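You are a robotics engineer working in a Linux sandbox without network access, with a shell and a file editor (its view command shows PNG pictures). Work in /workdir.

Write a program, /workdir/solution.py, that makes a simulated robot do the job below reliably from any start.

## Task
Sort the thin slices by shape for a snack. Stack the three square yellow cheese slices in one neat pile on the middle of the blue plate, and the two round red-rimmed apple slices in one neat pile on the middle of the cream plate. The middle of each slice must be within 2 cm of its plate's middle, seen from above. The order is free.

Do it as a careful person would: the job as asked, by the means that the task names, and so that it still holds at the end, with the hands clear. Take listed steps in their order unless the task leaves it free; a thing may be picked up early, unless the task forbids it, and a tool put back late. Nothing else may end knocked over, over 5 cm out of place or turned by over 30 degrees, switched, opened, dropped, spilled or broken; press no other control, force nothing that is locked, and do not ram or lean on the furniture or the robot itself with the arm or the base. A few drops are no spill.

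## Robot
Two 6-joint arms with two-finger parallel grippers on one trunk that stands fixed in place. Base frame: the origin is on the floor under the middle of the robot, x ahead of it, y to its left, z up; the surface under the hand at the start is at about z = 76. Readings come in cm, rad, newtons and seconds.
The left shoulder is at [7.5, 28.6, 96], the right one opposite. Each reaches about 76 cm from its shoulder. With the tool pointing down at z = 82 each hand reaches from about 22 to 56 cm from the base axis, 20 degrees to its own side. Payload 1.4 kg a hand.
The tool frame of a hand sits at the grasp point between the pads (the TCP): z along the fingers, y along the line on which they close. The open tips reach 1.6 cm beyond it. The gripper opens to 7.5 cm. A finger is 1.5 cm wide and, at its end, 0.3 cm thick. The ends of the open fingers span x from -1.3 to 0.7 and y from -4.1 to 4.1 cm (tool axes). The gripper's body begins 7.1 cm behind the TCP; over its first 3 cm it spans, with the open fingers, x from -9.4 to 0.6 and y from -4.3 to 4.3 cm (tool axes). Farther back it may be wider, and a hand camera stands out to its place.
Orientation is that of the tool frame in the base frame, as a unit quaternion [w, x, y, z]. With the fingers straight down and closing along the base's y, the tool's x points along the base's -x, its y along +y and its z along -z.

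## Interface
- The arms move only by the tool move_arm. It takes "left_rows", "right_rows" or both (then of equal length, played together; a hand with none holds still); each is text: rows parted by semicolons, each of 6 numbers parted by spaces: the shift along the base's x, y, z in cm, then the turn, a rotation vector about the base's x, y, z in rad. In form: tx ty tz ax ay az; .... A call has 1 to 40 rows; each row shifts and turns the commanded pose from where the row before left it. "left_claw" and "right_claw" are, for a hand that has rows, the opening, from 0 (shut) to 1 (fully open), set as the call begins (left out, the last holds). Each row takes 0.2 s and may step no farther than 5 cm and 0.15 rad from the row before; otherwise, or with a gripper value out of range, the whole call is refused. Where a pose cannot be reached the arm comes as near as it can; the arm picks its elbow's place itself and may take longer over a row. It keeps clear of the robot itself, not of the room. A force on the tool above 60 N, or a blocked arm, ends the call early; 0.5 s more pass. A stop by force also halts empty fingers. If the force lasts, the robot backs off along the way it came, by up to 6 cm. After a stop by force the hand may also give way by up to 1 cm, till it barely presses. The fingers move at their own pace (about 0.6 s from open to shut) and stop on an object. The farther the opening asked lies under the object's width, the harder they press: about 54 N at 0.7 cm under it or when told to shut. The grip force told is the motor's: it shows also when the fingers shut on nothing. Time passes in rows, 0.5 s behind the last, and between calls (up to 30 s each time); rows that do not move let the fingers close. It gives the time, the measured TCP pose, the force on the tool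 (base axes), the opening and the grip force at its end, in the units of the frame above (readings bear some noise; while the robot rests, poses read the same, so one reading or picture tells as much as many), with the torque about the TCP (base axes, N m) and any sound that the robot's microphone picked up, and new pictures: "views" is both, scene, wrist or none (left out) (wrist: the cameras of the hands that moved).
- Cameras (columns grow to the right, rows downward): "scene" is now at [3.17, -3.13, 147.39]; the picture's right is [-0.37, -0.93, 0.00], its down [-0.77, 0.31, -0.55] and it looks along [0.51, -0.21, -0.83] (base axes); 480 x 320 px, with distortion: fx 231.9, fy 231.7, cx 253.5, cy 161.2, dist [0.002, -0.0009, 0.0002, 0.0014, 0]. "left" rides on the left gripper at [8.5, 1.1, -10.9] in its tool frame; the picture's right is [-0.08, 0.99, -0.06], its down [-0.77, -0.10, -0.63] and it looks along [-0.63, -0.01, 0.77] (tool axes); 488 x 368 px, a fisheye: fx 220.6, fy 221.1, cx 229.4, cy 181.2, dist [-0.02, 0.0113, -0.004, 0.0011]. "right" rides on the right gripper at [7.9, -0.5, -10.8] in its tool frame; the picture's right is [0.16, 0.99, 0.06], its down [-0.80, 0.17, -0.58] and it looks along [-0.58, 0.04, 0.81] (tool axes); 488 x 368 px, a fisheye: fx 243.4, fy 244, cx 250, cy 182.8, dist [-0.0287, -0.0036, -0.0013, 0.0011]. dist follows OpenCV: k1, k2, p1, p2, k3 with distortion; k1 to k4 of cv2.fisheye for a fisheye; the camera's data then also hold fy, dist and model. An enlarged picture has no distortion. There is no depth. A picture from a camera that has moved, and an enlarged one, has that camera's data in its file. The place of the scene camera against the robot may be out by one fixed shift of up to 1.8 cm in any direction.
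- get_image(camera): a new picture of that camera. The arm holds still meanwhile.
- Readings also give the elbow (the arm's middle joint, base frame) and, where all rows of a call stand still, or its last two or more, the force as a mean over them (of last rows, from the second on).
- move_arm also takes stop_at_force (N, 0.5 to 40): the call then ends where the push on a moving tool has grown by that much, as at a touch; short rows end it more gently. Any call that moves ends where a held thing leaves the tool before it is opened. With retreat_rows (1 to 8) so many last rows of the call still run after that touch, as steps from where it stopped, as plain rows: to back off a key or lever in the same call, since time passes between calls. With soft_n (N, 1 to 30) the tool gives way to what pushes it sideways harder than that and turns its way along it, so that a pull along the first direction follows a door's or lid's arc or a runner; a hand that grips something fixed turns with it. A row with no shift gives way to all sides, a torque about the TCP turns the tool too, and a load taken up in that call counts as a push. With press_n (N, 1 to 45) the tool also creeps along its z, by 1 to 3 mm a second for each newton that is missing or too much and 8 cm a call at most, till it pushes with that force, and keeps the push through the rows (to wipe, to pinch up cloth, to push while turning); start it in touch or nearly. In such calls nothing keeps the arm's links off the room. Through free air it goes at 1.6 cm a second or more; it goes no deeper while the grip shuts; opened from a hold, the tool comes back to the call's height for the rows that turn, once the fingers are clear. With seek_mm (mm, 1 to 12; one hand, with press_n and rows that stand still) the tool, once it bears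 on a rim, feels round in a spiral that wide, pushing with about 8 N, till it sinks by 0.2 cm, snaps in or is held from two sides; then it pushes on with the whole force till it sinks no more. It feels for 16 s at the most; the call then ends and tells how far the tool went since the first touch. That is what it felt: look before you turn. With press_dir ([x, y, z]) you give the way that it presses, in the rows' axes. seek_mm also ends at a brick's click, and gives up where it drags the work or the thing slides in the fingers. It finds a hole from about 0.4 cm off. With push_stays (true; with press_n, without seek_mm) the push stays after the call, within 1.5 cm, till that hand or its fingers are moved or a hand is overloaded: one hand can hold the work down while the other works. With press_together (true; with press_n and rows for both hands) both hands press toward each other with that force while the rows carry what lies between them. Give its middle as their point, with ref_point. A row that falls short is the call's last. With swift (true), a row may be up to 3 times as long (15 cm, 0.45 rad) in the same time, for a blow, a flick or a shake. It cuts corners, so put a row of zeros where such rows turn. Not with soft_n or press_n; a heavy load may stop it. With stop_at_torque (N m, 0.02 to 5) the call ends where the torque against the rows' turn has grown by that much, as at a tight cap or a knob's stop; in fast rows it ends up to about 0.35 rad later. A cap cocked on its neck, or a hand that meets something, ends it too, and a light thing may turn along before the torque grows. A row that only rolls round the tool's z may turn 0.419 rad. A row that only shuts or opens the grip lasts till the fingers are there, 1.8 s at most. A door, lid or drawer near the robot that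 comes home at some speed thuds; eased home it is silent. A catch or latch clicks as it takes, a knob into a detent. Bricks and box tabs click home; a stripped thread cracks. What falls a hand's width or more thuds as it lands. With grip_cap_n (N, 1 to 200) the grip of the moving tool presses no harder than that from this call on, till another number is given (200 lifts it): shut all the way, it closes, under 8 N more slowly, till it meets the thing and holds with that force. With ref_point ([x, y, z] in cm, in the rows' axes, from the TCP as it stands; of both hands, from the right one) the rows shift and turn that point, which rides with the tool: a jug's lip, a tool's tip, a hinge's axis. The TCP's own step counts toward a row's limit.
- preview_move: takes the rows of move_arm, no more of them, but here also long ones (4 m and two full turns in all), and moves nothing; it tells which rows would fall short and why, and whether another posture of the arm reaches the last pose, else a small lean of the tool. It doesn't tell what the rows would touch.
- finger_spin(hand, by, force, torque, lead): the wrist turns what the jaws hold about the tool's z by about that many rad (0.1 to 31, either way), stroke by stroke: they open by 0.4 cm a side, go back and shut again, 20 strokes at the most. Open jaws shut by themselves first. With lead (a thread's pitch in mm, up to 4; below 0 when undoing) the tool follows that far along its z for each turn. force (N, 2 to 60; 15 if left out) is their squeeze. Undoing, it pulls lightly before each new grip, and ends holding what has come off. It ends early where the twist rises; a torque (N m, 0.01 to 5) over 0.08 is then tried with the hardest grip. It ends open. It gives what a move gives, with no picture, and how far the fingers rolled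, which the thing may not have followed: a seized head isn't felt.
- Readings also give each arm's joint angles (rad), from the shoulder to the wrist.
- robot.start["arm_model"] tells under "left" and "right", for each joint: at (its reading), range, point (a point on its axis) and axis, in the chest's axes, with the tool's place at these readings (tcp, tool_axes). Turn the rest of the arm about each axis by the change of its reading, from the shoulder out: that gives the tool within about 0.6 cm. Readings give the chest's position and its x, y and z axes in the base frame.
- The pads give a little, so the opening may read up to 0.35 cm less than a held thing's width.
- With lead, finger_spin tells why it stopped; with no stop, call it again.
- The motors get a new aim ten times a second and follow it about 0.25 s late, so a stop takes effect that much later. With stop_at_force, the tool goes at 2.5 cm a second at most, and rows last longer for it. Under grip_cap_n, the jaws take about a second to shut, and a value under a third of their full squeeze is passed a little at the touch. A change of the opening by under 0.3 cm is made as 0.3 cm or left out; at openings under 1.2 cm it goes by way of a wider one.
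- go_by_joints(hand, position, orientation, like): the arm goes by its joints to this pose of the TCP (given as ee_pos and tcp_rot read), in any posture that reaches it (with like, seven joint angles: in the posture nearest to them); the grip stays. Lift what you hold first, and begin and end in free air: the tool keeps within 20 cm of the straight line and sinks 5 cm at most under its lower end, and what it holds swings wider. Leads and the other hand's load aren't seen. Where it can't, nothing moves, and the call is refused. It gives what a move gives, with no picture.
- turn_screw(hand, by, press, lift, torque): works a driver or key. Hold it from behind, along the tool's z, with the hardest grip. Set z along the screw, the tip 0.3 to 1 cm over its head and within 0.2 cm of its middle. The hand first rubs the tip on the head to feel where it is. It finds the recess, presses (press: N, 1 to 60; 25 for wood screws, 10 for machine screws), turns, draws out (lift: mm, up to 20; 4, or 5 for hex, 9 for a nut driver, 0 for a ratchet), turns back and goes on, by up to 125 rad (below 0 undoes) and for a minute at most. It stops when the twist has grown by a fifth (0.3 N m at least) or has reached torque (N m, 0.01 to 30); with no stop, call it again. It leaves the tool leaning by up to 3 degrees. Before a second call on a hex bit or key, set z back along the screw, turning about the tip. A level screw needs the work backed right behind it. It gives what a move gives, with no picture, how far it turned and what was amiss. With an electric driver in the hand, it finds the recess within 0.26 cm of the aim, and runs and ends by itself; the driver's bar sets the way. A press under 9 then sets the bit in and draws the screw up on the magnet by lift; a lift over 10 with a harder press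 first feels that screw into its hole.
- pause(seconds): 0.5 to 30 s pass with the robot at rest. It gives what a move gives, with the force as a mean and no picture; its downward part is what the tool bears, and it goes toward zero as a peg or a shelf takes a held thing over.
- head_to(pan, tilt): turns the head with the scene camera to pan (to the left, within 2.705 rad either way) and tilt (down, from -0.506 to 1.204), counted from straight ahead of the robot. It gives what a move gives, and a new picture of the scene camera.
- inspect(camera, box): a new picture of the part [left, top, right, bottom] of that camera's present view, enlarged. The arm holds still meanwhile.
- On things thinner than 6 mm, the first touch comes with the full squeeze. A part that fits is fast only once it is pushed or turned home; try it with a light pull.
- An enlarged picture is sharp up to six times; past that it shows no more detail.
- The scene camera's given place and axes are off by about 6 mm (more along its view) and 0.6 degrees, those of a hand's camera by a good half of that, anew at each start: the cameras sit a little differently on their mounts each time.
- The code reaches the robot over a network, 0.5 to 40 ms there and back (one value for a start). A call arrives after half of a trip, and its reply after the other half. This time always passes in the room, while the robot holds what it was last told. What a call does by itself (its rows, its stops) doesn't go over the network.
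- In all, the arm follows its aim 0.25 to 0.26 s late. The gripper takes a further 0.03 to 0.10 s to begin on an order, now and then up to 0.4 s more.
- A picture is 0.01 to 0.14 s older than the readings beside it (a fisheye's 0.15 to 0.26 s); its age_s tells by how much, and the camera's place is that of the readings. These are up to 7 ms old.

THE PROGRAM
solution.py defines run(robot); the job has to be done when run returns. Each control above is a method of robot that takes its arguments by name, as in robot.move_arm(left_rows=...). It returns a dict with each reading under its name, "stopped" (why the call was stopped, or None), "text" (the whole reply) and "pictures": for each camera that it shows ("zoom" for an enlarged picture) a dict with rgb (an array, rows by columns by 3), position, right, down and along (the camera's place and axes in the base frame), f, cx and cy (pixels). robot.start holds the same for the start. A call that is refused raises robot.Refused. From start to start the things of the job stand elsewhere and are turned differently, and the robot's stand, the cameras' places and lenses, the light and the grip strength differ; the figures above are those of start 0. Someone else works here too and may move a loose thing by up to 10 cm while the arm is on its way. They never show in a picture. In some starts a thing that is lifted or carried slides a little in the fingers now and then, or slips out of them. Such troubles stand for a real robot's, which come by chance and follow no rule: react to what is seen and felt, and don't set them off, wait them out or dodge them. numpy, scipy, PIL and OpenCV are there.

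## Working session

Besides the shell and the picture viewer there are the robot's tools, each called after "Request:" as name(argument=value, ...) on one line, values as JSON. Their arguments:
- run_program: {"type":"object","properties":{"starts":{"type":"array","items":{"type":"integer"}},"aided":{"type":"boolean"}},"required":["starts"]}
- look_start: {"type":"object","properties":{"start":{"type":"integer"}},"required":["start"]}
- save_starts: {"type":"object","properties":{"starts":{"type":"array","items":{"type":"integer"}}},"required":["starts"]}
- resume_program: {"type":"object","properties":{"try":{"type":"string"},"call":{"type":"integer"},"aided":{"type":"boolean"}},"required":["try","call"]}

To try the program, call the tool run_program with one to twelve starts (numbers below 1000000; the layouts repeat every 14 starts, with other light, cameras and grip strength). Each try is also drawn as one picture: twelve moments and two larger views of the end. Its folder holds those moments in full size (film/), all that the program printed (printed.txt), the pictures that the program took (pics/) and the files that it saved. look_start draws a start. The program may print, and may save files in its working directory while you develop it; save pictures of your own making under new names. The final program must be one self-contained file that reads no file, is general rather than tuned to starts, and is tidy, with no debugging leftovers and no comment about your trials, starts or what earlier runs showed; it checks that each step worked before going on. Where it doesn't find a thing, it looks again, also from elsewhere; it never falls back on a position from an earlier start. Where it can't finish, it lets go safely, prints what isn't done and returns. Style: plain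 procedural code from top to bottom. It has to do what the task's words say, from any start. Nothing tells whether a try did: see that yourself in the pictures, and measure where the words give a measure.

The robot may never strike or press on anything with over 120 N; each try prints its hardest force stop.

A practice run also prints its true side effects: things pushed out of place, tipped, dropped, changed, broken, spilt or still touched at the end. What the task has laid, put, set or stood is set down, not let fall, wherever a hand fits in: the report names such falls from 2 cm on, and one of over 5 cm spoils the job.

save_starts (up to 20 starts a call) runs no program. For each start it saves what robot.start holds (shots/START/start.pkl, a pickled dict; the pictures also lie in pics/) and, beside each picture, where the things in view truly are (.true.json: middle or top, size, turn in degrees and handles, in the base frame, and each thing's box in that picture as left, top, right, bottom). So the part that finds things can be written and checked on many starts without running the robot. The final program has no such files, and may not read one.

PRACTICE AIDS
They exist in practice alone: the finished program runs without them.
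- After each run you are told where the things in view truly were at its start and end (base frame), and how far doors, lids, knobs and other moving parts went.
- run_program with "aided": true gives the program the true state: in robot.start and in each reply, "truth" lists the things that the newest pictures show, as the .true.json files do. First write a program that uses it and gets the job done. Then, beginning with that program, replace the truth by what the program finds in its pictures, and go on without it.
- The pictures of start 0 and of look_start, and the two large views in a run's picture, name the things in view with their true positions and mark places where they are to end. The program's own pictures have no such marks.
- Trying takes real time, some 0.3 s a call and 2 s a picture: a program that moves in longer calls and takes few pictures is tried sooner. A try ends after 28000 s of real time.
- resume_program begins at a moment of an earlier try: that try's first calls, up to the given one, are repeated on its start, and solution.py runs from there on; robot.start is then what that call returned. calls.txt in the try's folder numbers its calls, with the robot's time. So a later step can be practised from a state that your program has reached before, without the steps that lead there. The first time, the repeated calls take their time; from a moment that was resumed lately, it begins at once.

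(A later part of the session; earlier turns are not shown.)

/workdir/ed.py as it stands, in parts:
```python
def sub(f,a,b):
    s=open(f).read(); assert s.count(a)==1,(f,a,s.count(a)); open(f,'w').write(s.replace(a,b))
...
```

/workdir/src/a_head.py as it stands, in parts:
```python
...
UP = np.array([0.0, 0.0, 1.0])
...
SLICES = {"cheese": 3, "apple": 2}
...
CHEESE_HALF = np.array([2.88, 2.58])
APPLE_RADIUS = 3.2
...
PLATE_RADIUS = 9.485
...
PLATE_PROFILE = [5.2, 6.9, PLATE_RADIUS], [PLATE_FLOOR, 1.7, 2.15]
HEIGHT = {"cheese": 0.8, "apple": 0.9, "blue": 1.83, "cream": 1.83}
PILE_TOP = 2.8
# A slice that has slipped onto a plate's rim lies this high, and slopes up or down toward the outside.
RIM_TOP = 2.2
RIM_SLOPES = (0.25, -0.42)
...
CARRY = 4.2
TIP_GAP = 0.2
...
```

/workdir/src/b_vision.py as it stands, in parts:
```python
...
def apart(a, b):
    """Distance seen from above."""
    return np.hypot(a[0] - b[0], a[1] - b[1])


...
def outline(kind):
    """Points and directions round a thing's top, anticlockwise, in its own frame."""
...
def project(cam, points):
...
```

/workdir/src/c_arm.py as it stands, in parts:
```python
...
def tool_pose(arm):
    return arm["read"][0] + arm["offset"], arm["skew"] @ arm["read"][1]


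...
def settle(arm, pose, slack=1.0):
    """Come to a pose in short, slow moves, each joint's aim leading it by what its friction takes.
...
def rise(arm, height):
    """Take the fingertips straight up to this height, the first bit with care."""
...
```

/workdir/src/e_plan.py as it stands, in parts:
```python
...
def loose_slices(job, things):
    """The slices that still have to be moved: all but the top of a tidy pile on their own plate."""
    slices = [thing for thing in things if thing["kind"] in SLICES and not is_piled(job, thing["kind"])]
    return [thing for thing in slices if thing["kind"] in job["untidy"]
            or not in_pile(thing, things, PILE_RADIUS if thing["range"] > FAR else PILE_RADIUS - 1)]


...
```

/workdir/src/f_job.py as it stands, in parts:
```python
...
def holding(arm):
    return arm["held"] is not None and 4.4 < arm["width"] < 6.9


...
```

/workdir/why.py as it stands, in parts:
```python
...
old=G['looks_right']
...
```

```bash
cd /workdir && cat src/e_plan.py src/f_job.py
```

```text
# ---------------------------------------------------------------- planning

def strain(arm, pose):
    """How awkward a pose is, by the elbow's and wrist's angles and the deck's nearness; inf out of reach."""
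    pos, rot = as_read(arm, pose)
    gap = np.linalg.norm(np.maximum((pos + BULK @ pose[1].T)[:, ::2] - DECK, 0), axis=1).min()
    wrist = pos + rot @ [-4.4, 0, -16.65] - arm["chest"] - [6, 30 * SIDE[arm["hand"]], 0]
    plane = turn(np.arctan2(wrist[1], wrist[0]) * UP)
    wrist, rot = wrist @ plane, plane.T @ rot
    lean = np.arctan2(rot[0, 2], -rot[2, 2])
    ahead, above = wrist[0] - 2 - 7.4 * np.sin(lean), wrist[2] + 7.4 * np.cos(lean)
    bend = 2 * np.arccos(min(np.hypot(ahead, above) / 51.6, 1))
    droop = np.pi / 2 + np.arctan2(above, ahead) - bend / 2 - lean
    front = np.array([np.cos(lean), 0, np.sin(lean)])
    roll = np.arctan2(front @ rot[:, 1], -front @ rot[:, 0])
    if not 0.35 < bend < 2.5 or droop > 1.7 or abs(roll) > 1.8 or gap < 1.5:
        return np.inf
    return (0.6 / bend) ** 2 + (roll / 1.2) ** 4 + (bend / 2.2) ** 8 + 10 * max(droop - 1.55, 0) + (3 / gap) ** 3


def room(things, points, slope):
    """How far the lowest point is above the things; beside a thing its top falls off at this slope."""
    least = np.inf
    for thing in things:
        local = (points - thing["pos"]) @ thing["rot"]
        radius = np.hypot(local[:, 0], local[:, 1])
        if thing["kind"] == "cheese":
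            beside = np.linalg.norm(np.maximum(np.abs(local[:, :2]) - CHEESE_HALF, 0), axis=1)
        else:
            beside = np.maximum(radius - (APPLE_RADIUS if thing["kind"] == "apple" else PLATE_RADIUS), 0)
        top = 0 if thing["kind"] in SLICES else np.interp(radius, *PLATE_PROFILE) - HEIGHT[thing["kind"]]
        least = min(least, np.min(local[:, 2] - top + slope * beside))
    return least


def crowding(things, pose):
    """How near the open gripper and its camera come to these things; inf where they would touch."""
    points = pose[0] + np.vstack([finger_outline(OPEN)[0], BULK[2:], LENS]) @ pose[1].T
    points[-5:, 2] -= [0.5, 0.5, 0.5, 0.5, 2.4]
    near = [thing for thing in things if apart(thing["pos"], pose[0]) < 26]
    if room(near, points, 4.0) < -0.15 or points[:-5, 2].min() < -0.4:
        return np.inf
    return 8 * max(0.15 - room(near, points, 0.6), 0)


def setbacks(arm, pose):
    """The cost of a pose like those at which this arm has failed before; once may have been chance."""
    return 0.3 * sum(apart(pos, pose[0]) < 5 and np.trace(rot.T @ pose[1]) > 2.9 for pos, rot in arm["failed"]) ** 3


def grasp_pose(thing, heading, pitch):
    """The tool's pose that takes a slice by its edges; for cheese, by the sides nearest the heading."""
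    angle = heading - yaw_of(thing["rot"])
    if thing["kind"] == "cheese":
        angle = np.round(angle / (np.pi / 2)) * np.pi / 2
    frame = thing["rot"] @ turn(angle * UP)
    rot = tool_axes(0, pitch)
    shift = [0.75 * pitch, 0, TIP_GAP - HEIGHT[thing["kind"]]] - rot @ TIPS.mean(axis=0)
    return thing["pos"] + frame @ (shift + np.ptp(TIPS @ rot[2]) / 2 * UP), frame @ rot


def put_pose(held, top, yaw):
    """The tool's pose that lays the held slice flat, turned by yaw, the middle of its top at top."""
    rot = turn(yaw * UP) @ held["rot"].T
    return top - rot @ held["pos"], rot


def best_put(arm, start, held, top, pile_yaw, things):
    """The least cost and its yaw of laying the held slice there, cheese square with its pile."""
    options = [(np.inf, 0.0)]
    for step in range(24):
        yaw = (pile_yaw or 0.0) + step * np.pi / 12
        askew = 0 if pile_yaw is None or step % 12 == 0 else 1.2 if step % 6 == 0 else 8
        pose = put_pose(held, top, yaw)
        cost = askew + setbacks(arm, pose) + 0.1 * abs(heading_of(pose[1]) - heading_of(start[1]))
        options.append((cost + max(strain(arm, pose), strain(arm, raised(pose, 3.5))), yaw))
    others = [thing for thing in things if apart(thing["pos"], top) > PILE_RADIUS]
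    for cost, yaw in sorted(options):
        if cost < np.inf and crowding(others, put_pose(held, top, yaw)) < np.inf:
            return cost, yaw
    return np.inf, 0.0


def ways(arms, things, thing, top, pile_yaw):
    """Each arm's best way, at each lean of the tool, to take a slice and lay it at top.

    Only a near look can rule out a grasp for want of room.
    """
    others = [other for other in things if other is not thing]
    step = np.pi / 2 if thing["kind"] == "cheese" else np.pi / 12
    found = []
    for arm in arms:
        for pitch in np.radians(np.arange(-35, 41, 5)):
            grasps = []
            for heading in yaw_of(thing["rot"]) + np.arange(0, 6.2, step):
                pose = grasp_pose(thing, heading, pitch)
                cost = max(strain(arm, pose), strain(arm, raised(pose, HOVER)))
                if cost < np.inf:
                    crowded = min(crowding(others, pose), 15 if thing["range"] > FAR else np.inf)
                    grasps.append((cost + crowded + setbacks(arm, pose), heading, pose))
            for cost, heading, pose in sorted(grasps, key=lambda grasp: grasp[0])[:2]:
                held = in_hand(pose, thing)
                put_cost, yaw = best_put(arm, pose, held, top, pile_yaw, others)
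                cost += put_cost + 4 * pitch ** 2 + (pitch / 0.62) ** 8
                if cost < np.inf:
                    found.append({"cost": cost, "arm": arm, "thing": thing, "heading": heading, "pitch": pitch,
                                  "grasp": pose, "put": put_pose(held, top, yaw)})
    return found


def plate_for(kind, things):
    return next((thing for thing in things if thing["kind"] == PLATE_FOR[kind]), None)


def lying_on(plate, things):
    return [thing for thing in things if thing["kind"] in SLICES and plate_under(thing, [plate])]


def free_spot(job, things, kind):
    """A clear place on the table, among where things have lain, that both hands reach well."""
    hull = cv2.convexHull(np.float32(job["table"]))
    spots = []
    for x, y in np.mgrid[-12:13:2, -20:21:2].reshape(2, -1).T + MIDDLE[:2]:
        if cv2.pointPolygonTest(hull, (x, y), True) > 3:
            top = np.array([x, y, HEIGHT[kind]])
            spots.append((apart(top, MIDDLE) + 10 * max(2 - clearance(things, top), 0), top))
    return min(spots, key=lambda spot: spot[0])[1]


def clearance(things, top):
    """The gap between the things and the open fingers round a slice at this place."""
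    return min([apart(top, thing["pos"]) - 4.3 - (3.9 if thing["kind"] in SLICES else PLATE_RADIUS)
                for thing in things], default=np.inf)


def next_place(job, things, kind):
    """Where the top of a kind's next slice belongs, and the yaw of the cheese under it."""
    count = job["count"][kind]
    return pile_top(plate_for(kind, things), kind, count + 1), job["yaw"][kind] if kind == "cheese" and count else None


def is_piled(job, kind):
    return job["count"][kind] >= SLICES[kind] and kind not in job["untidy"] | job["unsure"]


def in_pile(thing, things, radius=PILE_RADIUS):
    return apart(thing["pos"], plate_for(thing["kind"], things)["pos"]) < radius


def loose_slices(job, things):
    """The slices that still have to be moved: all but the top of a tidy pile on their own plate."""
    slices = [thing for thing in things if thing["kind"] in SLICES and not is_piled(job, thing["kind"])]
    return [thing for thing in slices if thing["kind"] in job["untidy"]
            or not in_pile(thing, things, PILE_RADIUS if thing["range"] > FAR else PILE_RADIUS - 1)]


def plan(job, things, choices, arms):
    """The best move of one of these slices: onto its pile, or first to a clear spot on the table."""
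    loose = loose_slices(job, things)
    moves = []
    for thing in choices:
        kind, others = thing["kind"], [other for other in things if other is not thing]
        if any(other["kind"] in SLICES and apart(other["pos"], thing["pos"]) < 5
               and other["pos"][2] > thing["pos"][2] + 0.3 for other in others):
            continue
        blocked = lying_on(plate_for(kind, things), loose)
        in_the_way = plate_under(thing, things) is not None
        place, spot = next_place(job, others, kind), free_spot(job, others, kind)
        found = [] if blocked else [dict(way, spot=None) for way in ways(arms, things, thing, *place)]
        if in_the_way or (not blocked and apart(spot, thing["pos"]) > 5):
            there = dict(thing, pos=spot, rot=turn(0.3 * UP))
            onward = min([way["cost"] for way in ways(job["arms"], others, there, *place)], default=np.inf)
            onward = min(onward, 20) if in_the_way else onward
            found += [dict(way, spot=spot, cost=way["cost"] + onward + 2)
                      for way in ways(arms, things, thing, spot, None) if onward < np.inf]
        moves += [dict(move, cost=move["cost"] - 30 * in_the_way) for move in found]
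    for move in sorted(moves, key=lambda move: move["cost"])[:40]:
        grasp, put = move["grasp"], move["put"]
        if reachable(move["arm"], [raised(grasp, HOVER), grasp, raised(grasp, CARRY), raised(put, 3.5), put]):
            return move
    return None


def viewpoint(arms, point):
    """The arm and the pose in which fingertips are most easily held at this point, or None."""
    options = []
    for arm in arms:
        for heading, pitch in np.radians(np.mgrid[-75:76:15, -15:36:5].reshape(2, -1).T):
            rot = tool_axes(heading, pitch)
            pose = point - rot @ TIPS[0], rot
            options.append((strain(arm, raised(pose, 3.5)) + setbacks(arm, pose) + 4 * pitch ** 2, arm, pose))
    for cost, arm, pose in sorted(options, key=lambda option: option[0])[:20]:
        if cost < np.inf and reachable(arm, [raised(pose, 3.5), pose]):
            return arm, pose
    return None


# ---------------------------------------------------------------- moving a slice

def found_again(things, old, within):
    """The freshly seen thing of this kind nearest to where it was."""
    near = [thing for thing in things
            if thing["fresh"] and thing["kind"] == old["kind"] and apart(thing["pos"], old["pos"]) < within]
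    return min(near, key=lambda thing: apart(thing["pos"], old["pos"]), default=None)


def holding(arm):
    return arm["held"] is not None and 4.4 < arm["width"] < 6.9


def approach(job, things, move):
    """Hover over the slice and plan anew from what the hand sees, till that plan is the one at hand."""
    arm = move["arm"]
    for _ in range(3):
        hover = raised(move["grasp"], HOVER)
        if not glide(arm, hover):
            break
        things = look(arm, things)
        choices = [thing for thing in loose_slices(job, things)
                   if thing["fresh"] and apart(thing["pos"], move["thing"]["pos"]) < 5.5]
        move = plan(job, things, choices, [arm])
        if move is None:
            break
        if apart(move["grasp"][0], hover[0]) < 4 and np.trace(move["grasp"][1].T @ hover[1]) > 2.85:
            return things, move
    return things, None


def pick(things, move):
    """Lower the open fingers round the slice, looking at each step, and lift it.

    Returns the other things, or None if that fails.
    """
    arm, thing, grasp = move["arm"], move["thing"], move["grasp"]
    if not glide(arm, raised(grasp, 3.0), 1.5):
        return None
    for height in (1.5, 0.0):
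        for _ in range(4):
            if height == 0 and not settle(arm, raised(grasp, min(0.8, (tool_pose(arm)[0] - grasp[0])[2])), 1.3):
                return None
            if not settle(arm, raised(grasp, height)):
                return None
            things = look(arm, things)
            thing = found_again(things, thing, 1.5)
            if thing is None:
                return None
            grasp = grasp_pose(thing, move["heading"], move["pitch"])
            if is_at(arm, raised(grasp, height), 1.6):
                break
        if not is_at(arm, raised(grasp, height), 3.0):
            return None
    arm["held"] = in_hand(tool_pose(arm), thing)
    arm["held"]["pos"][1] = 0
    set_fingers(arm, 0.0, grip_cap_n=GRIP_N[thing["kind"]])
    if not holding(arm):
        return None
    things = look(arm, [other for other in things if other is not thing])
    return things if rise(arm, CARRY + TIP_GAP) and holding(arm) else None


def yaw_under(arm, top, yaw):
    """The yaw of the cheese under this place, from the part of it that the held slice leaves in view."""
    fits = [measure(arm["camera"], "cheese", top - HEIGHT["cheese"] * UP, turn((yaw + by) * UP), 0.005, 0.1)
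            for by in (0, -0.2, 0.2)]
    fits = [fit for fit in fits if fit["seen"] > 0.25 and fit["support"] > 0.75 and apart(fit["pos"], top) < 1.5]
    return yaw_of(max(fits, key=lambda fit: fit["merit"])["rot"]) if fits else yaw


def carry(job, arm, things, spot):
    """Bring the held slice over its pile, or over a spot on the table, as the hand now sees it.

    Returns the things and the place and yaw to lay it at, or no place if it can't be laid there.
    """
    kind = arm["held"]["kind"]
    top, pile_yaw = next_place(job, things, kind) if spot is None else (spot, None)
    sure = False
    for _ in range(5):
        cost, yaw = best_put(arm, tool_pose(arm), arm["held"], top, pile_yaw, things)
        if cost == np.inf:
            break
        over = put_pose(arm["held"], top * [1, 1, 0] + (CARRY + HEIGHT[kind]) * UP, yaw)
        miss = difference(over, tool_pose(arm))
        if sure and np.linalg.norm(miss[:3]) < 3.5 and np.linalg.norm(miss[3:]) < 0.3:
            return things, (top, yaw)
        if not (glide(arm, over, 2.5) and holding(arm)):
            break
        things = look(arm, things)
        if spot is None:
            top, sure = next_place(job, things, kind)[0], plate_for(kind, things)["fresh"]
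            pile_yaw = None if pile_yaw is None else yaw_under(arm, top, pile_yaw)
        else:
            top, sure = top if clearance(things, top) > 0.3 else free_spot(job, things, kind), True
    return things, None


def lay_down(arm, things, top, yaw):
    """Lower the held slice to this place, following the plate if it is on one. None if that fails."""
    plate = plate_at(top, things, 0)
    pose = put_pose(arm["held"], top, yaw)
    if not glide(arm, raised(pose, (tool_pose(arm)[0] - pose[0])[2]), 1.5):
        return None
    for _ in range(3):
        if not (settle(arm, raised(pose, 1.3)) and holding(arm)):
            return None
        things = look(arm, things)
        seen = plate and found_again(things, plate, 15)
        if seen:
            if apart(seen["pos"], plate["pos"]) > 1.5:
                return None
            top, plate = top + seen["pos"] - plate["pos"], seen
        pose = put_pose(arm["held"], top, yaw)
        if is_at(arm, raised(pose, 1.3), 2.0):
            break
    down = settle(arm, raised(pose, PUT_GAP)) if plate else touch_down(arm, pose)
    return things if down else None


def let_go(arm):
    set_fingers(arm, 1.0)
    arm["held"] = None
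    rise(arm, HOVER)


def is_tidy(thing, plate):
    return (PLATE_FOR[thing["kind"]] == plate["kind"] and apart(thing["pos"], plate["pos"]) < TIDY
            and thing["rot"][2, 2] > np.cos(1.5 * FLAT))


def put(job, arm, things, spot):
    """Lay the held slice where it is meant to go, or failing that on the table; tells if it is there."""
    kind, meant = arm["held"]["kind"], spot
    for attempt in range(5):
        things, place = carry(job, arm, things, spot)
        around = place and lay_down(arm, things, *place)
        if around is not None:
            laid = in_world(tool_pose(arm), arm["held"])
            let_go(arm)
            things = look(arm, [laid] + around)
            laid, plate = found_again(things, laid, 3.0), plate_for(kind, things)
            if spot is None:
                job["count"][kind], job["yaw"][kind] = job["count"][kind] + 1, place[1]
                if not (laid and plate["fresh"] and is_tidy(laid, plate)):
                    job["unsure"].add(kind)
            return laid is not None and spot is meant
        if not holding(arm):
            break
        rise(arm, CARRY + TIP_GAP)
        if place is None or attempt > 1:
            spot = free_spot(job, things, kind)
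    return False


def give_back(arm, things):
    """Let go of what the hand may hold, just above whatever lies under it."""
    if holding(arm):
        held = in_world(tool_pose(arm), arm["held"])
        underside = held["pos"] + (outline(held["kind"])[0] - HEIGHT[held["kind"]] * UP) @ held["rot"].T
        others = [thing for thing in things if apart(thing["pos"], held["pos"]) > 0.5 or thing["kind"] not in SLICES]
        gap = min(underside[:, 2].min(), room(others, underside, 4.0))
        settle(arm, raised(tool_pose(arm), -max(gap - 0.3, 0)), 2.0)
    if arm["held"]:
        let_go(arm)


def make_move(job, things, move):
    """Take one slice to its place, noting what fails, and leave the hand empty and parked."""
    arm = move["arm"]
    things, closer = approach(job, things, move)
    others = closer and pick(things, closer)
    move = closer or move
    thing = move["thing"]
    job["unsure"] |= {kind for kind in SLICES if plate_under(thing, [plate_for(kind, things)])}
    if others is None:
        arm["failed"].append(move["grasp"])
    else:
        if in_pile(thing, things):
            job["count"][thing["kind"]] = max(0, job["count"][thing["kind"]] - 1)
        if not put(job, arm, others, move["spot"]) and arm["held"] is None:
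            arm["failed"].append(move["put"])
    give_back(arm, things)
    park(arm)


# ---------------------------------------------------------------- the job

def inspect_pile(job, things, kind):
    """Look closely at a plate with an empty hand, to count its pile and see if it is tidy.

    The count is a vote of what was laid there, what doesn't lie elsewhere, and the pile's height.
    """
    view = viewpoint(job["arms"], plate_for(kind, things)["pos"] * [1, 1, 0] + (PILE_TOP + 3) * UP)
    if view is None:
        return things
    (arm, pose), laid = view, job["count"][kind]
    elsewhere = sum(thing["kind"] == kind and not in_pile(thing, things) for thing in things)
    for height in (3.5, 0.0):
        glide(arm, raised(pose, height))
        things = look(arm, things)
        plate = plate_for(kind, things)
        if not plate["fresh"]:
            continue
        pile = [thing for thing in things if thing["fresh"] and thing["kind"] == kind and in_pile(thing, things)]
        job["count"][kind] = 0
        job["unsure"].discard(kind)
        job["untidy"].discard(kind)
        for top in sorted(pile, key=lambda thing: thing["pos"][2]):
            layers = (top["pos"] - pile_top(plate, kind, 0))[2] / HEIGHT[kind]
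            job["count"][kind] = max(1, int(np.median([laid, SLICES[kind] - elsewhere, layers + 0.4])))
            job["yaw"][kind] = yaw_of(top["rot"])
            if not is_tidy(top, plate):
                job["untidy"].add(kind)
        if job["count"][kind] == laid and kind not in job["untidy"]:
            break
    park(arm)
    return things


def search(job, things):
    """Add what the hands' cameras find from several places over the table."""
    for x, y in HAND_VIEWS:
        view = viewpoint(job["arms"], np.array([x, y, HOVER + 2]))
        if view:
            glide(*view)
            things = look(view[0], things)
            park(view[0])
    return things


def doubts(job, things):
    """The kinds whose plate isn't found, or whose slices aren't where they were left or don't add up."""
    kinds = set(job["unsure"])
    for kind, total in SLICES.items():
        plate = plate_for(kind, things)
        gaps = [apart(thing["pos"], plate["pos"]) for thing in things if plate and thing["kind"] == kind]
        piled = sum(gap < 1.5 for gap in gaps)
        if piled != min(job["count"][kind], 1) or job["count"][kind] + len(gaps) - piled != total \
                or any(1.5 <= gap < PILE_RADIUS for gap in gaps):
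            kinds.add(kind)
    return kinds


def take_stock(robot, job):
    """Find the plates and slices, looking harder while in doubt. None if a plate isn't found."""
    things = survey(robot, job["arms"], [], HEAD_VIEWS[:1])
    if doubts(job, things):
        things = survey(robot, job["arms"], things, HEAD_VIEWS[1:])
    if not all(plate_for(kind, things) for kind in SLICES):
        things = search(job, things)
    if not all(plate_for(kind, things) for kind in SLICES):
        return None
    job["unsure"] = doubts(job, things)
    for kind in sorted(job["unsure"]):
        things = inspect_pile(job, things, kind)
    if not loose_slices(job, things) and not all(is_piled(job, kind) for kind in SLICES):
        things = search(job, things)
    for thing in things:
        job["table"] += list((thing["pos"] + outline(thing["kind"])[0][::8] @ thing["rot"].T)[:, :2])
    return things


def run(robot):
    arms = [new_arm(robot, hand) for hand in SIDE]
    job = {"arms": arms, "count": dict.fromkeys(SLICES, 0), "yaw": {}, "untidy": set(), "unsure": set(),
           "table": []}
    things, stuck = [], 0
    try:
        for arm in arms:
            calibrate(arm, robot.start["pictures"][arm["hand"]])
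            park(arm)
        for moves in range(MOST_MOVES + 1):
            things = take_stock(robot, job)
            if moves == MOST_MOVES or stuck == 3 or all(is_piled(job, kind) for kind in SLICES):
                break
            move = things and plan(job, things, loose_slices(job, things), arms)
            stuck = 0 if move else stuck + 1
            if move:
                make_move(job, things, move)
    except robot.Refused as refusal:
        print("Stopped, a call was refused:", refusal)
        for arm in arms:
            arm["aim"] = arm["read"]
            give_back(arm, things or [])
            park(arm)
    for kind, total in SLICES.items():
        if is_piled(job, kind):
            print(f"Done: {total} {kind} slices are piled on the {PLATE_FOR[kind]} plate.")
        else:
            print(f"Not done: no tidy pile of {total} {kind} slices was seen on the {PLATE_FOR[kind]} plate "
                  f"({job['count'][kind]} counted there).")
```

```bash
cd /workdir && cat dev.py drop.py ed.py summ.sh; ls runs | tail -20
```

```text
import pickle as _pk, time as _tm, copy as _cp, traceback as _tb
np.set_printoptions(precision=2,suppress=True,linewidth=220)
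_LOG=[]; _LOOKS=[]; _T=[0]
class _Log:
    def __init__(s,r): s.r=r; s.start=r.start; s.Refused=r.Refused; _LOG.append(('start',{},r.start))
    def __getattr__(s,n):
        def f(**k):
            o=getattr(s.r,n)(**k); _LOG.append((n,k,o)); _T[0]=o.get('time_s',_T[0])
            if o.get('stopped') or (n=='move_arm' and 'out of reach' in o['text']) or 'sound' in o['text'].lower(): print('   !!',len(_LOG)-1,n,o.get('stopped'),' | '.join(l for l in o['text'].split('\n') if not l.startswith(('left_','right_','chest','head','truth')))[:400])
            if n=='preview_move' and 'every row' not in o['text']: print('   preview',o['text'][:400].replace('\n',' | '))
            return o
        return f
def _fmt(t):
    return '%s(%.1f,%.1f,%.2f y%.0f t%.0f s%.2f v%.1f r%.0f)'%(t['kind'][:2],*t['pos'],np.degrees(yaw_of(t['rot']))%180 if t['kind']=='cheese' else 0,np.degrees(np.arccos(min(1,t['rot'][2,2]))),t.get('support',0),t.get('seen',0),t.get('range',0))
def _state(arm): return _cp.deepcopy({k:v for k,v in arm.items() if k not in('robot','camera')})
_look=look
def look(arm,known):
    before=_state(arm); t0=_tm.time(); o=_look(arm,known); n=len(_LOG)-1
    _LOOKS.append(dict(n=n,before=before,after=_state(arm),known=_cp.deepcopy(known),out=_cp.deepcopy(o)))
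    p,R=tool_pose(arm); h=arm['held']
    print(' look',n,'%.0fs'%_T[0],arm['hand'][0],'tip',np.r_[(p+R@TIPS[0])[:2],tip_height((p,R))],'hd %.0f pt %.0f'%(np.degrees(heading_of(R)),np.degrees(np.arctan2(-R[2,0],-R[2,2]))),'off %.2f'%arm['offset'][2],'skew',np.degrees(turn_vector(arm['skew']))[:2],'w %.2f %.1fN'%(arm['width'],_LOG[-1][2][arm['hand']+'_finger_force']),
          ('held',h['pos'],np.degrees((R@h.get('shown',h)['rot'][:,2])@turn(heading_of(R)*UP))[:2]) if h else '')
    print('      ',' '.join(_fmt(t) for t in o if t['fresh']))
    return o
_survey=survey
def survey(*a):
    o=_survey(*a); print('SURVEY',len(_LOG)-1,' '.join(_fmt(t) for t in o)); return o
_plan=plan
def plan(*a):
    t0=_tm.process_time(); m=_plan(*a)
    print('PLAN %.1fs'%(_tm.process_time()-t0),m and (m['arm']['hand'],_fmt(m['thing']),'cost %.1f hd %.0f pitch %.0f puthd %.0f'%(m['cost'],np.degrees(heading_of(m['grasp'][1])),np.degrees(m['pitch']),np.degrees(heading_of(m['put'][1]))),m['spot'])); return m
_sf=set_fingers
def set_fingers(arm,o,**k):
    _sf(arm,o,**k); print(' fingers',len(_LOG)-1,o,'->',arm['width'],_LOG[-1][2][arm['hand']+'_finger_force'])
_ip=inspect_pile
def inspect_pile(job,things,kind):
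    print('INSPECT',kind); o=_ip(job,things,kind); pl=plate_for(kind,o); print(' pile',kind,job['count'],job['untidy'],job['unsure'],[t['pos']-pl['pos']+[0,0,1.83] for t in lying_on(pl,o)]); return o
_it=is_tidy
def is_tidy(t,pl):
    o=_it(t,pl); print(' TIDY',o,t['kind'],t['pos']-pl['pos']+[0,0,1.83],'yaw %.0f'%(np.degrees(yaw_of(t['rot']))%180)); return o
_yu=yaw_under
def yaw_under(arm,top,yaw):
    o=_yu(arm,top,yaw); print(' yaw_under %.1f -> %.1f'%(np.degrees(yaw),np.degrees(o))); return o
_st=settle
def settle(arm,pose,slack=1.0):
    n=len(_LOG); o=_st(arm,pose,slack)
    if len(_LOG)-n>4 or not o: print('   settle',n,len(_LOG)-n,o,difference(pose,tool_pose(arm))*np.repeat([1,57],3),[_LOG[i][2][arm['hand']+'_ft_force'][2] for i in range(n,len(_LOG))])
    return o
for _n in ('approach','pick','carry','lay_down','put','search'):
    def _w(f,n):
        def g(*a):
            o=f(*a); bad=(o is None) or (o is False) or (isinstance(o,tuple) and o[1] is None)
            if bad or n=='search': print('FAIL' if bad else 'DID',n,len(_LOG)-1)
            return o
        return g
    globals()[_n]=_w(globals()[_n],_n)
def _dump():
    import zlib
    b=zlib.compress(_pk.dumps((_LOG,_LOOKS)),1); n=30000000
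    for i in range(0,len(b),n): open('log%d.z'%(i//n),'wb').write(b[i:i+n])
_run=run
def run(robot):
    L=_Log(robot)
    try: _run(L)
    except Exception: print(_tb.format_exc()); print('CRASH')
    finally: print('END calls',len(_LOG),'time',_T[0]); print(' '*3000); _dump()

_carry=carry; _NC=[0]; _RNG=[None]
def carry(job,arm,things,spot):
    if _RNG[0] is None: _RNG[0]=np.random.default_rng(int(arm['robot'].start['pictures']['scene']['rgb'].sum()))
    if spot is None:
        _NC[0]+=1
        if _NC[0] in (2,5,7):
            kind=arm['held']['kind']; top,py=next_place(job,things,kind)
            cost,yaw=best_put(arm,tool_pose(arm),arm['held'],top,py,things)
            over=put_pose(arm['held'],top*[1,1,0]+(CARRY+HEIGHT[kind])*UP,yaw)
            d=_RNG[0].uniform(2,10.5); L=apart(over[0],tool_pose(arm)[0])
            if cost<np.inf:
                glide(arm,between(tool_pose(arm),over,[max(0,1-d/L)])[0],2.5)
                set_fingers(arm,1.0); set_fingers(arm,0.0); print('DID DROP',kind,'at %.1f'%d,[(t['name'][:6],t['centre'],t['tilt']) for t in _LOG[-1][2].get('truth',[])])
                return things,None
    return _carry(job,arm,things,spot)
def sub(f,a,b):
    s=open(f).read(); assert s.count(a)==1,(f,a,s.count(a)); open(f,'w').write(s.replace(a,b))
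A,B,Cc,D,E,F='src/a_head.py','src/b_vision.py','src/c_arm.py','src/d_look.py','src/e_plan.py','src/f_job.py'
#!/bin/bash
for d in "$@"; do echo "=== $d"; grep -E "^PLAN|FAIL|DID|!!|INSPECT| pile|TIDY|fingers [0-9]+ 0|settle|Done|Not done|END|CRASH|Error|yaw_under" $d/printed.txt | cut -c1-${W:-170}; done
017_start7
018_start11
018_start12
018_start13
018_start6
018_start8
018_start9
019_start14
019_start15
019_start16
019_start17
020_start14
020_start15
020_start17
020_start18
021_start19
021_start20
021_start21
021_start22
021_start23
```

```bash
cd /workdir && cp -r src old/src_v6 && ./summ.sh runs/021_start21 | cut -c1-200
```

```text
=== runs/021_start21
PLAN 2.1s ('right', 'ap(27.8,-3.5,0.90 y0 t0 s1.00 v1.0 r73)', 'cost 1.6 hd 75 pitch 20 puthd 45', None)
PLAN 0.5s ('right', 'ap(28.5,-4.5,0.94 y0 t0 s1.00 v1.0 r19)', 'cost 1.7 hd 75 pitch 20 puthd 30', None)
 fingers 19 0.0 -> 6.02 6.2
 TIDY True apple [ 0.04 -0.08  1.37] yaw 135
PLAN 1.4s ('left', 'ch(35.2,-11.8,0.80 y174 t0 s0.80 v1.0 r77)', 'cost 2.0 hd -96 pitch 25 puthd -15', None)
PLAN 0.2s ('left', 'ch(35.2,-12.6,0.80 y176 t0 s1.00 v1.0 r20)', 'cost 2.0 hd -94 pitch 25 puthd -15', None)
 fingers 62 0.0 -> 5.76 3.4
   !! 67 move_arm stopped in row 19 (left hand): the held thing left the tool; the commanded pose is now the measured one time_s: 112.9 | left joints allow a turn about t
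 fingers 71 0.0 -> 0.0 0.0
DID DROP cheese at 3.2 [('raclet', [36.1, 32.5, 76.7], 0), ('side p', [58.9, 17.2, 77.4], 0), ('raclet', [27.6, 4.9, 76.7], 0), ('raclet', [49.2, 7.7, 76.7], 0), ('apple 
FAIL put 71
PLAN 1.3s ('left', 'ch(27.0,5.1,0.80 y2 t0 s1.00 v1.0 r73)', 'cost 2.4 hd -88 pitch 25 puthd -15', None)
PLAN 0.2s ('left', 'ch(27.1,4.5,0.79 y3 t0 s1.00 v1.0 r20)', 'cost 2.3 hd -87 pitch 25 puthd -15', None)
FAIL pick 89
PLAN 1.3s ('left', 'ch(27.9,-4.4,0.80 y2 t0 s1.00 v1.0 r73)', 'cost 1.9 hd -88 pitch 25 puthd -15', None)
PLAN 0.2s ('left', 'ch(27.9,-5.1,0.67 y4 t0 s1.00 v1.0 r21)', 'cost 1.8 hd -86 pitch 25 puthd -15', None)
 fingers 109 0.0 -> 5.76 3.6
   !! 114 move_arm stopped in row 21 (left hand): the held thing left the tool; the commanded pose is now the measured one time_s: 194.1 | left joints allow a turn about 
FAIL carry 114
FAIL put 114
PLAN 1.2s ('left', 'ch(35.4,32.5,0.80 y159 t0 s0.91 v1.0 r83)', 'cost 2.5 hd -21 pitch 20 puthd -15', None)
PLAN 0.3s ('left', 'ch(35.6,32.6,0.97 y161 t0 s0.97 v1.0 r20)', 'cost 2.1 hd -19 pitch 20 puthd -15', None)
 fingers 141 0.0 -> 5.17 3.3
 TIDY True cheese [-0.09  0.11  1.42] yaw 165
PLAN 1.1s ('right', 'ap(25.8,23.3,0.90 y0 t0 s1.00 v1.0 r76)', 'cost 2.7 hd 76 pitch 30 puthd 45', None)
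PLAN 0.4s ('right', 'ap(26.9,22.3,0.92 y0 t0 s1.00 v1.0 r17)', 'cost 2.5 hd 75 pitch 30 puthd 45', None)
   settle 172 7 True [ 0.   -0.08 -0.09 -0.18  0.07 -0.04] [-1.2, -1.7, -1.2, -1.5, -0.7, 0.2, 1.0]
   settle 180 6 True [-0.06 -0.01 -0.09  0.02  0.11  0.1 ] [0.5, -1.1, 0.3, -0.6, -0.9, -0.7]
 fingers 191 0.0 -> 6.02 6.0
 fingers 200 0.0 -> 0.02 0.1
DID DROP apple at 4.8 [('raclet', [59.1, 17.2, 77.2], 0), ('side p', [58.9, 17.2, 77.4], 0), ('raclet', [45.8, 10.3, 77.2], 13), ('raclet', [49.2, 7.7, 76.7], 0), ('apple
FAIL put 200
PLAN 0.9s ('right', 'ap(48.0,-1.8,2.20 y0 t15 s0.98 v1.0 r83)', 'cost -23.7 hd -27 pitch 25 puthd 45', array([34. ,  0. ,  0.9]))
PLAN 0.3s ('right', 'ap(48.7,-2.3,2.21 y0 t17 s1.00 v1.0 r20)', 'cost -24.7 hd -1 pitch 25 puthd 45', array([34. ,  0. ,  0.9]))
PLAN 0.3s ('right', 'ap(48.8,-2.4,2.17 y0 t17 s1.00 v1.0 r19)', 'cost -24.6 hd -1 pitch 25 puthd 45', array([34. ,  0. ,  0.9]))
   settle 219 6 True [ 0.19  0.06 -0.05  0.25 -0.67  0.02] [0.7, 2.1, 0.6, -0.6, -1.8, -1.3]
 fingers 232 0.0 -> 6.02 7.0
   settle 240 5 True [-0.09  0.04  0.05  0.04  0.13 -0.24] [1.9, 0.8, 0.0, 0.8, 1.8]
INSPECT apple
 TIDY True apple [ 0.5  -0.72  1.32] yaw 180
 pile apple {'cheese': 1, 'apple': 1} set() set() [array([ 0.5 , -0.72,  1.32])]
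PLAN 0.7s ('right', 'ap(33.4,1.1,0.90 y0 t0 s1.00 v1.0 r76)', 'cost 1.5 hd 61 pitch 20 puthd 30', None)
PLAN 0.1s ('right', 'ap(34.0,0.1,0.95 y0 t0 s1.00 v1.0 r19)', 'cost 1.5 hd 45 pitch 20 puthd 30', None)
 fingers 287 0.0 -> 6.06 3.7
   settle 296 7 True [ 0.15  0.01  0.08  0.12 -0.33 -0.05] [1.6, 2.0, 0.9, 0.9, -0.2, 0.6, -0.4]
 TIDY True apple [-0.07 -0.11  2.23] yaw 165
PLAN 0.5s ('left', 'ch(45.5,10.6,0.80 y24 t0 s0.95 v1.0 r82)', 'cost 13.9 hd -66 pitch 20 puthd -15', None)
PLAN 0.4s ('left', 'ch(45.2,11.1,2.43 y116 t0 s0.83 v1.0 r18)', 'cost 1.7 hd -64 pitch 25 puthd -15', None)
 fingers 340 0.0 -> 0.0 0.0
FAIL pick 340
PLAN 0.4s ('left', 'ch(45.4,10.6,0.80 y23 t0 s0.91 v1.0 r81)', 'cost 14.4 hd -67 pitch 25 puthd -15', None)
PLAN 0.2s ('left', 'ch(45.3,11.5,2.21 y111 t0 s0.84 v1.0 r18)', 'cost 2.2 hd -69 pitch 25 puthd -15', None)
 fingers 370 0.0 -> 0.0 0.1
FAIL pick 370
PLAN 0.4s ('left', 'ch(45.4,10.6,0.80 y23 t0 s0.89 v1.0 r81)', 'cost 16.7 hd -67 pitch 25 puthd -15', None)
PLAN 0.4s ('left', 'ch(45.4,11.4,1.98 y111 t0 s0.83 v1.0 r18)', 'cost 3.2 hd 21 pitch 25 puthd -15', None)
PLAN 0.2s ('left', 'ch(49.0,7.7,0.93 y20 t0 s0.75 v1.0 r23)', 'cost 13.6 hd 20 pitch 25 puthd -15', None)
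PLAN 0.2s ('left', 'ch(49.1,7.4,0.79 y20 t0 s0.77 v1.0 r20)', 'cost 13.7 hd 20 pitch 25 puthd -15', None)
FAIL pick 396
PLAN 0.5s ('left', 'ch(45.4,10.6,0.80 y23 t0 s0.91 v1.0 r81)', 'cost 15.8 hd -67 pitch -5 puthd -75', array([34. ,  0. ,  0.8]))
PLAN 0.2s ('left', 'ch(45.2,10.8,1.37 y25 t0 s0.92 v1.0 r21)', 'cost 1.7 hd 25 pitch 20 puthd -15', None)
PLAN 0.4s ('left', 'ch(45.9,10.4,0.99 y25 t0 s0.92 v1.0 r20)', 'cost 11.7 hd -65 pitch -5 puthd -75', array([34. ,  0. ,  0.8]))
PLAN 0.3s ('left', 'ch(45.2,11.3,0.92 y24 t0 s1.00 v1.0 r21)', 'cost 10.4 hd -66 pitch -10 puthd -75', array([34. ,  0. ,  0.8]))
 fingers 433 0.0 -> 5.78 4.1
   !! 438 move_arm stopped in row 9 (left hand): the held thing left the tool; the commanded pose is now the measured one time_s: 689.5 | left joints allow a turn about t
FAIL carry 438
FAIL carry 439
FAIL put 439
PLAN 0.6s ('left', 'ch(41.8,7.9,0.80 y13 t0 s1.00 v1.0 r79)', 'cost 1.4 hd 13 pitch 15 puthd -15', None)
PLAN 0.0s None
FAIL approach 452
PLAN 0.5s ('left', 'ch(41.8,7.9,0.80 y13 t0 s1.00 v1.0 r79)', 'cost 1.7 hd 13 pitch 15 puthd -15', None)
PLAN 0.0s None
FAIL approach 458
PLAN 0.6s ('left', 'ch(41.8,7.9,0.80 y13 t0 s1.00 v1.0 r79)', 'cost 3.1 hd -77 pitch 15 puthd -15', None)
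PLAN 0.3s ('left', 'ch(42.0,8.8,0.94 y15 t0 s1.00 v1.0 r19)', 'cost 3.3 hd 15 pitch 35 puthd -15', None)
PLAN 0.3s ('left', 'ch(42.4,7.5,0.92 y15 t0 s1.00 v1.0 r18)', 'cost 3.2 hd 15 pitch 35 puthd -15', None)
 fingers 481 0.0 -> 5.11 7.1
 fingers 490 0.0 -> 0.0 10.6
DID DROP cheese at 7.3 [('raclet', [59.2, 17.2, 77.2], 0), ('side p', [58.9, 17.2, 77.4], 0), ('raclet', [53.6, 14.7, 78.4], 7), ('raclet', [50.6, 8.0, 76.7], 0), ('apple
FAIL put 490
PLAN 0.2s ('left', 'ch(52.8,14.9,2.20 y3 t0 s0.92 v1.0 r86)', 'cost -9.5 hd 3 pitch 15 puthd -45', array([34. ,  0. ,  0.8]))
PLAN 0.2s ('left', 'ch(53.1,14.5,2.77 y6 t0 s1.00 v1.0 r20)', 'cost -24.3 hd 6 pitch 15 puthd -45', array([34. ,  0. ,  0.8]))
   settle 515 7 True [ 0.23 -0.09 -0.15 -0.25 -0.59 -0.04] [1.9, 1.8, -0.1, 0.2, 0.4, -1.0, -0.2]
 fingers 527 0.0 -> 5.17 3.4
INSPECT cheese
 TIDY True cheese [0.07 0.11 1.46] yaw 166
 pile cheese {'cheese': 1, 'apple': 2} set() set() [array([0.07, 0.11, 1.46])]
PLAN 0.3s ('left', 'ch(34.8,0.0,0.80 y148 t0 s0.92 v1.0 r76)', 'cost 1.7 hd -32 pitch 25 puthd -14', None)
PLAN 0.1s ('left', 'ch(35.0,-0.7,0.74 y149 t0 s1.00 v1.0 r20)', 'cost 1.6 hd -31 pitch 20 puthd -14', None)
 fingers 579 0.0 -> 5.15 5.0
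 yaw_under 166.4 -> 167.1
 TIDY True cheese [-0.03  0.28  2.07] yaw 167
PLAN 0.2s ('left', 'ch(49.8,8.2,0.80 y14 t0 s0.95 v1.0 r83)', 'cost 14.8 hd 14 pitch 25 puthd -13', None)
PLAN 0.2s None
FAIL approach 602
PLAN 0.3s ('left', 'ch(49.8,8.2,0.80 y14 t0 s0.95 v1.0 r83)', 'cost 16.9 hd 14 pitch 25 puthd -13', None)
PLAN 0.2s ('left', 'ch(50.5,7.8,0.83 y15 t0 s1.00 v1.0 r20)', 'cost 17.0 hd 15 pitch 25 puthd -13', None)
 fingers 620 0.0 -> 5.11 7.9
 yaw_under 167.1 -> 167.1
 yaw_under 167.1 -> 167.1
 yaw_under 167.1 -> 167.1
 yaw_under 167.1 -> 167.1
 yaw_under 167.1 -> 167.1
FAIL carry 635
FAIL put 652
INSPECT cheese
 TIDY False cheese [1.33 2.55 2.06] yaw 153
 TIDY False cheese [1.48 2.54 1.97] yaw 153
 pile cheese {'cheese': 2, 'apple': 2} {'cheese'} set() [array([1.48, 2.54, 1.97])]
PLAN 0.1s None
INSPECT cheese
 TIDY False cheese [1.07 2.62 2.12] yaw 152
 TIDY False cheese [1.57 2.56 1.91] yaw 153
 pile cheese {'cheese': 2, 'apple': 2} {'cheese'} set() [array([1.57, 2.56, 1.91])]
PLAN 0.2s None
INSPECT cheese
 TIDY False cheese [1.5  2.55 1.89] yaw 153
 TIDY False cheese [1.53 2.55 1.92] yaw 153
 pile cheese {'cheese': 2, 'apple': 2} {'cheese'} set() [array([1.53, 2.55, 1.92])]
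PLAN 0.2s None
INSPECT cheese
 TIDY False cheese [1.49 2.56 1.89] yaw 153
 TIDY False cheese [1.62 2.56 1.86] yaw 153
 pile cheese {'cheese': 2, 'apple': 2} {'cheese'} set() [array([1.62, 2.56, 1.86])]
Not done: no tidy pile of 3 cheese slices was seen on the blue plate (2 counted there).
Done: 2 apple slices are piled on the cream plate.
END calls 714 time 1148.4
```

```bash
cd /workdir && grep -n "outline(" src/*.py | cut -c1-170
```

```text
src/b_vision.py:31:def outline(kind):
src/b_vision.py:41:def finger_outline(width):
src/b_vision.py:123:def fit_outline(cam, model, pos, rot, spread, reaches, inner=None):
src/b_vision.py:161:    points, tangents = outline(kind)
src/b_vision.py:201:    points, tangents = outline(kind)
src/b_vision.py:204:    fit = fit_outline(cam, (points, tangents), pos, rot, spread, (0.55, 0.4, 0.25, 0.2, 0.15), inner)
src/b_vision.py:227:    arms = outline(kind)[0] @ thing["rot"].T
src/b_vision.py:365:            shown = in_view(cam, project(cam, old["pos"] + outline(old["kind"])[0] @ old["rot"].T)).mean()
src/d_look.py:29:    model = finger_outline(arm["width"])
src/d_look.py:36:    fit = fit_outline(cam, model, pos + shift, rot, [1, 1, 1, 0.001, 0.001, 0.001], (0.2, 0.12, 0.1))
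src/d_look.py:80:    top = 1.1 * outline(kind)[0]
src/e_plan.py:40:    points = pose[0] + np.vstack([finger_outline(OPEN)[0], BULK[2:], LENS]) @ pose[1].T
src/f_job.py:162:        underside = held["pos"] + (outline(held["kind"])[0] - HEIGHT[held["kind"]] * UP) @ held["rot"].T
src/f_job.py:262:        job["table"] += list((thing["pos"] + outline(thing["kind"])[0][::8] @ thing["rot"].T)[:, :2])
```

```bash
cd /workdir && cat > /tmp/e1.py <<'EOF'
from ed import *
sub(B,'''def finger_outline(width):''','''def edge_of(thing):
    return thing["pos"] + outline(thing["kind"])[0] @ thing["rot"].T


def beside(thing, points):
    """How far each point lies outside a thing's outline, seen square onto its top."""
    local = ((points - thing["pos"]) @ thing["rot"])[:, :2]
    if thing["kind"] == "cheese":
        return np.linalg.norm(np.maximum(np.abs(local) - CHEESE_HALF, 0), axis=1)
    return np.maximum(np.linalg.norm(local, axis=1) - (APPLE_RADIUS if thing["kind"] == "apple" else PLATE_RADIUS), 0)


def over(thing, points):
    """How far each point lies above the plane of a thing's top."""
    return (points - thing["pos"]) @ thing["rot"][:, 2]


def finger_outline(width):''')
sub(B,'''project(cam, old["pos"] + outline(old["kind"])[0] @ old["rot"].T)).mean()''','''project(cam, edge_of(old))).mean()''')
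sub(F,'''list((thing["pos"] + outline(thing["kind"])[0][::8] @ thing["rot"].T)[:, :2])''','''list(edge_of(thing)[::8, :2])''')
sub(F,'''held["pos"] + (outline(held["kind"])[0] - HEIGHT[held["kind"]] * UP) @ held["rot"].T''','''edge_of(held) - HEIGHT[held["kind"]] * held["rot"][:, 2]''')
sub(E,'''        local = (points - thing["pos"]) @ thing["rot"]
        radius = np.hypot(local[:, 0], local[:, 1])
        if thing["kind"] == "cheese":
            beside = np.linalg.norm(np.maximum(np.abs(local[:, :2]) - CHEESE_HALF, 0), axis=1)
        else:
            beside = np.maximum(radius - (APPLE_RADIUS if thing["kind"] == "apple" else PLATE_RADIUS), 0)
        top = 0 if thing["kind"] in SLICES else np.interp(radius, *PLATE_PROFILE) - HEIGHT[thing["kind"]]
        least = min(least, np.min(local[:, 2] - top + slope * beside))
    return least
''','''        radius = apart(points.T, thing["pos"])
        top = 0 if thing["kind"] in SLICES else np.interp(radius, *PLATE_PROFILE) - HEIGHT[thing["kind"]]
        least = min(least, np.min(over(thing, points) - top + slope * beside(thing, points)))
    return least


def rests_on(upper, lower):
    """Whether one slice lies or leans on another."""
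    edge = edge_of(upper)
    return upper["pos"][2] > lower["pos"][2] and np.any((beside(lower, edge) < 0.3) & (over(lower, edge) > 0.5))


def way_out(things, thing):
    """The shortest level shift that takes a slice on the table out from under the plates' rims."""
    plates = [plate for plate in things
              if plate["kind"] not in SLICES and apart(plate["pos"], thing["pos"]) > PLATE_RADIUS]
    edge = edge_of(thing)
    edge = edge[edge[:, 2] < RIM_UNDERSIDE]
    for shift in sorted(np.mgrid[-5:5.1:0.25, -5:5.1:0.25, :1].reshape(3, -1).T, key=np.linalg.norm):
        if all(np.all(beside(plate, edge + shift) > 0.7) for plate in plates):
            return shift
    return np.zeros(3)
''')
sub(A,'''PILE_TOP = 2.8
''','''PILE_TOP = 2.8
RIM_UNDERSIDE = 1.5
''')
sub(E,'''        if any(other["kind"] in SLICES and apart(other["pos"], thing["pos"]) < 5
               and other["pos"][2] > thing["pos"][2] + 0.3 for other in others):
            continue
''','''        if any(other["kind"] in SLICES and rests_on(other, thing) for other in others):
            continue
''')
sub(F,'''        choices = [thing for thing in loose_slices(job, things)
                   if thing["fresh"] and apart(thing["pos"], move["thing"]["pos"]) < 5.5]
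''','''        fresh = [thing for thing in loose_slices(job, things) if thing["fresh"]]
        choices = [thing for thing in fresh if apart(thing["pos"], move["thing"]["pos"]) < 5.5]
        choices = [thing for thing in fresh if any(thing is other or rests_on(thing, other) for other in choices)]
''')
sub(F,'''    return things if rise(arm, CARRY + TIP_GAP) and holding(arm) else None
''','''    pos, rot = tool_pose(arm)
    freed = settle(arm, (pos + way_out(things, thing), rot), 1.5)
    return things if freed and rise(arm, CARRY + TIP_GAP) and holding(arm) else None
''')
EOF
PYTHONPATH=. python3 /tmp/e1.py && grep -n "over\b" src/*.py | grep -v '"""' | cut -c1-150
```

```text
src/b_vision.py:53:def over(thing, points):
src/e_plan.py:29:        least = min(least, np.min(over(thing, points) - top + slope * beside(thing, points)))
src/e_plan.py:36:    return upper["pos"][2] > lower["pos"][2] and np.any((beside(lower, edge) < 0.3) & (over(lower, edge) > 0.5))
src/f_job.py:20:        hover = raised(move["grasp"], HOVER)
src/f_job.py:21:        if not glide(arm, hover):
src/f_job.py:30:        if apart(move["grasp"][0], hover[0]) < 4 and np.trace(move["grasp"][1].T @ hover[1]) > 2.85:
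src/f_job.py:89:        over = put_pose(arm["held"], top * [1, 1, 0] + (CARRY + HEIGHT[kind]) * UP, yaw)
src/f_job.py:90:        miss = difference(over, tool_pose(arm))
src/f_job.py:93:        if not (glide(arm, over, 2.5) and holding(arm)):
```

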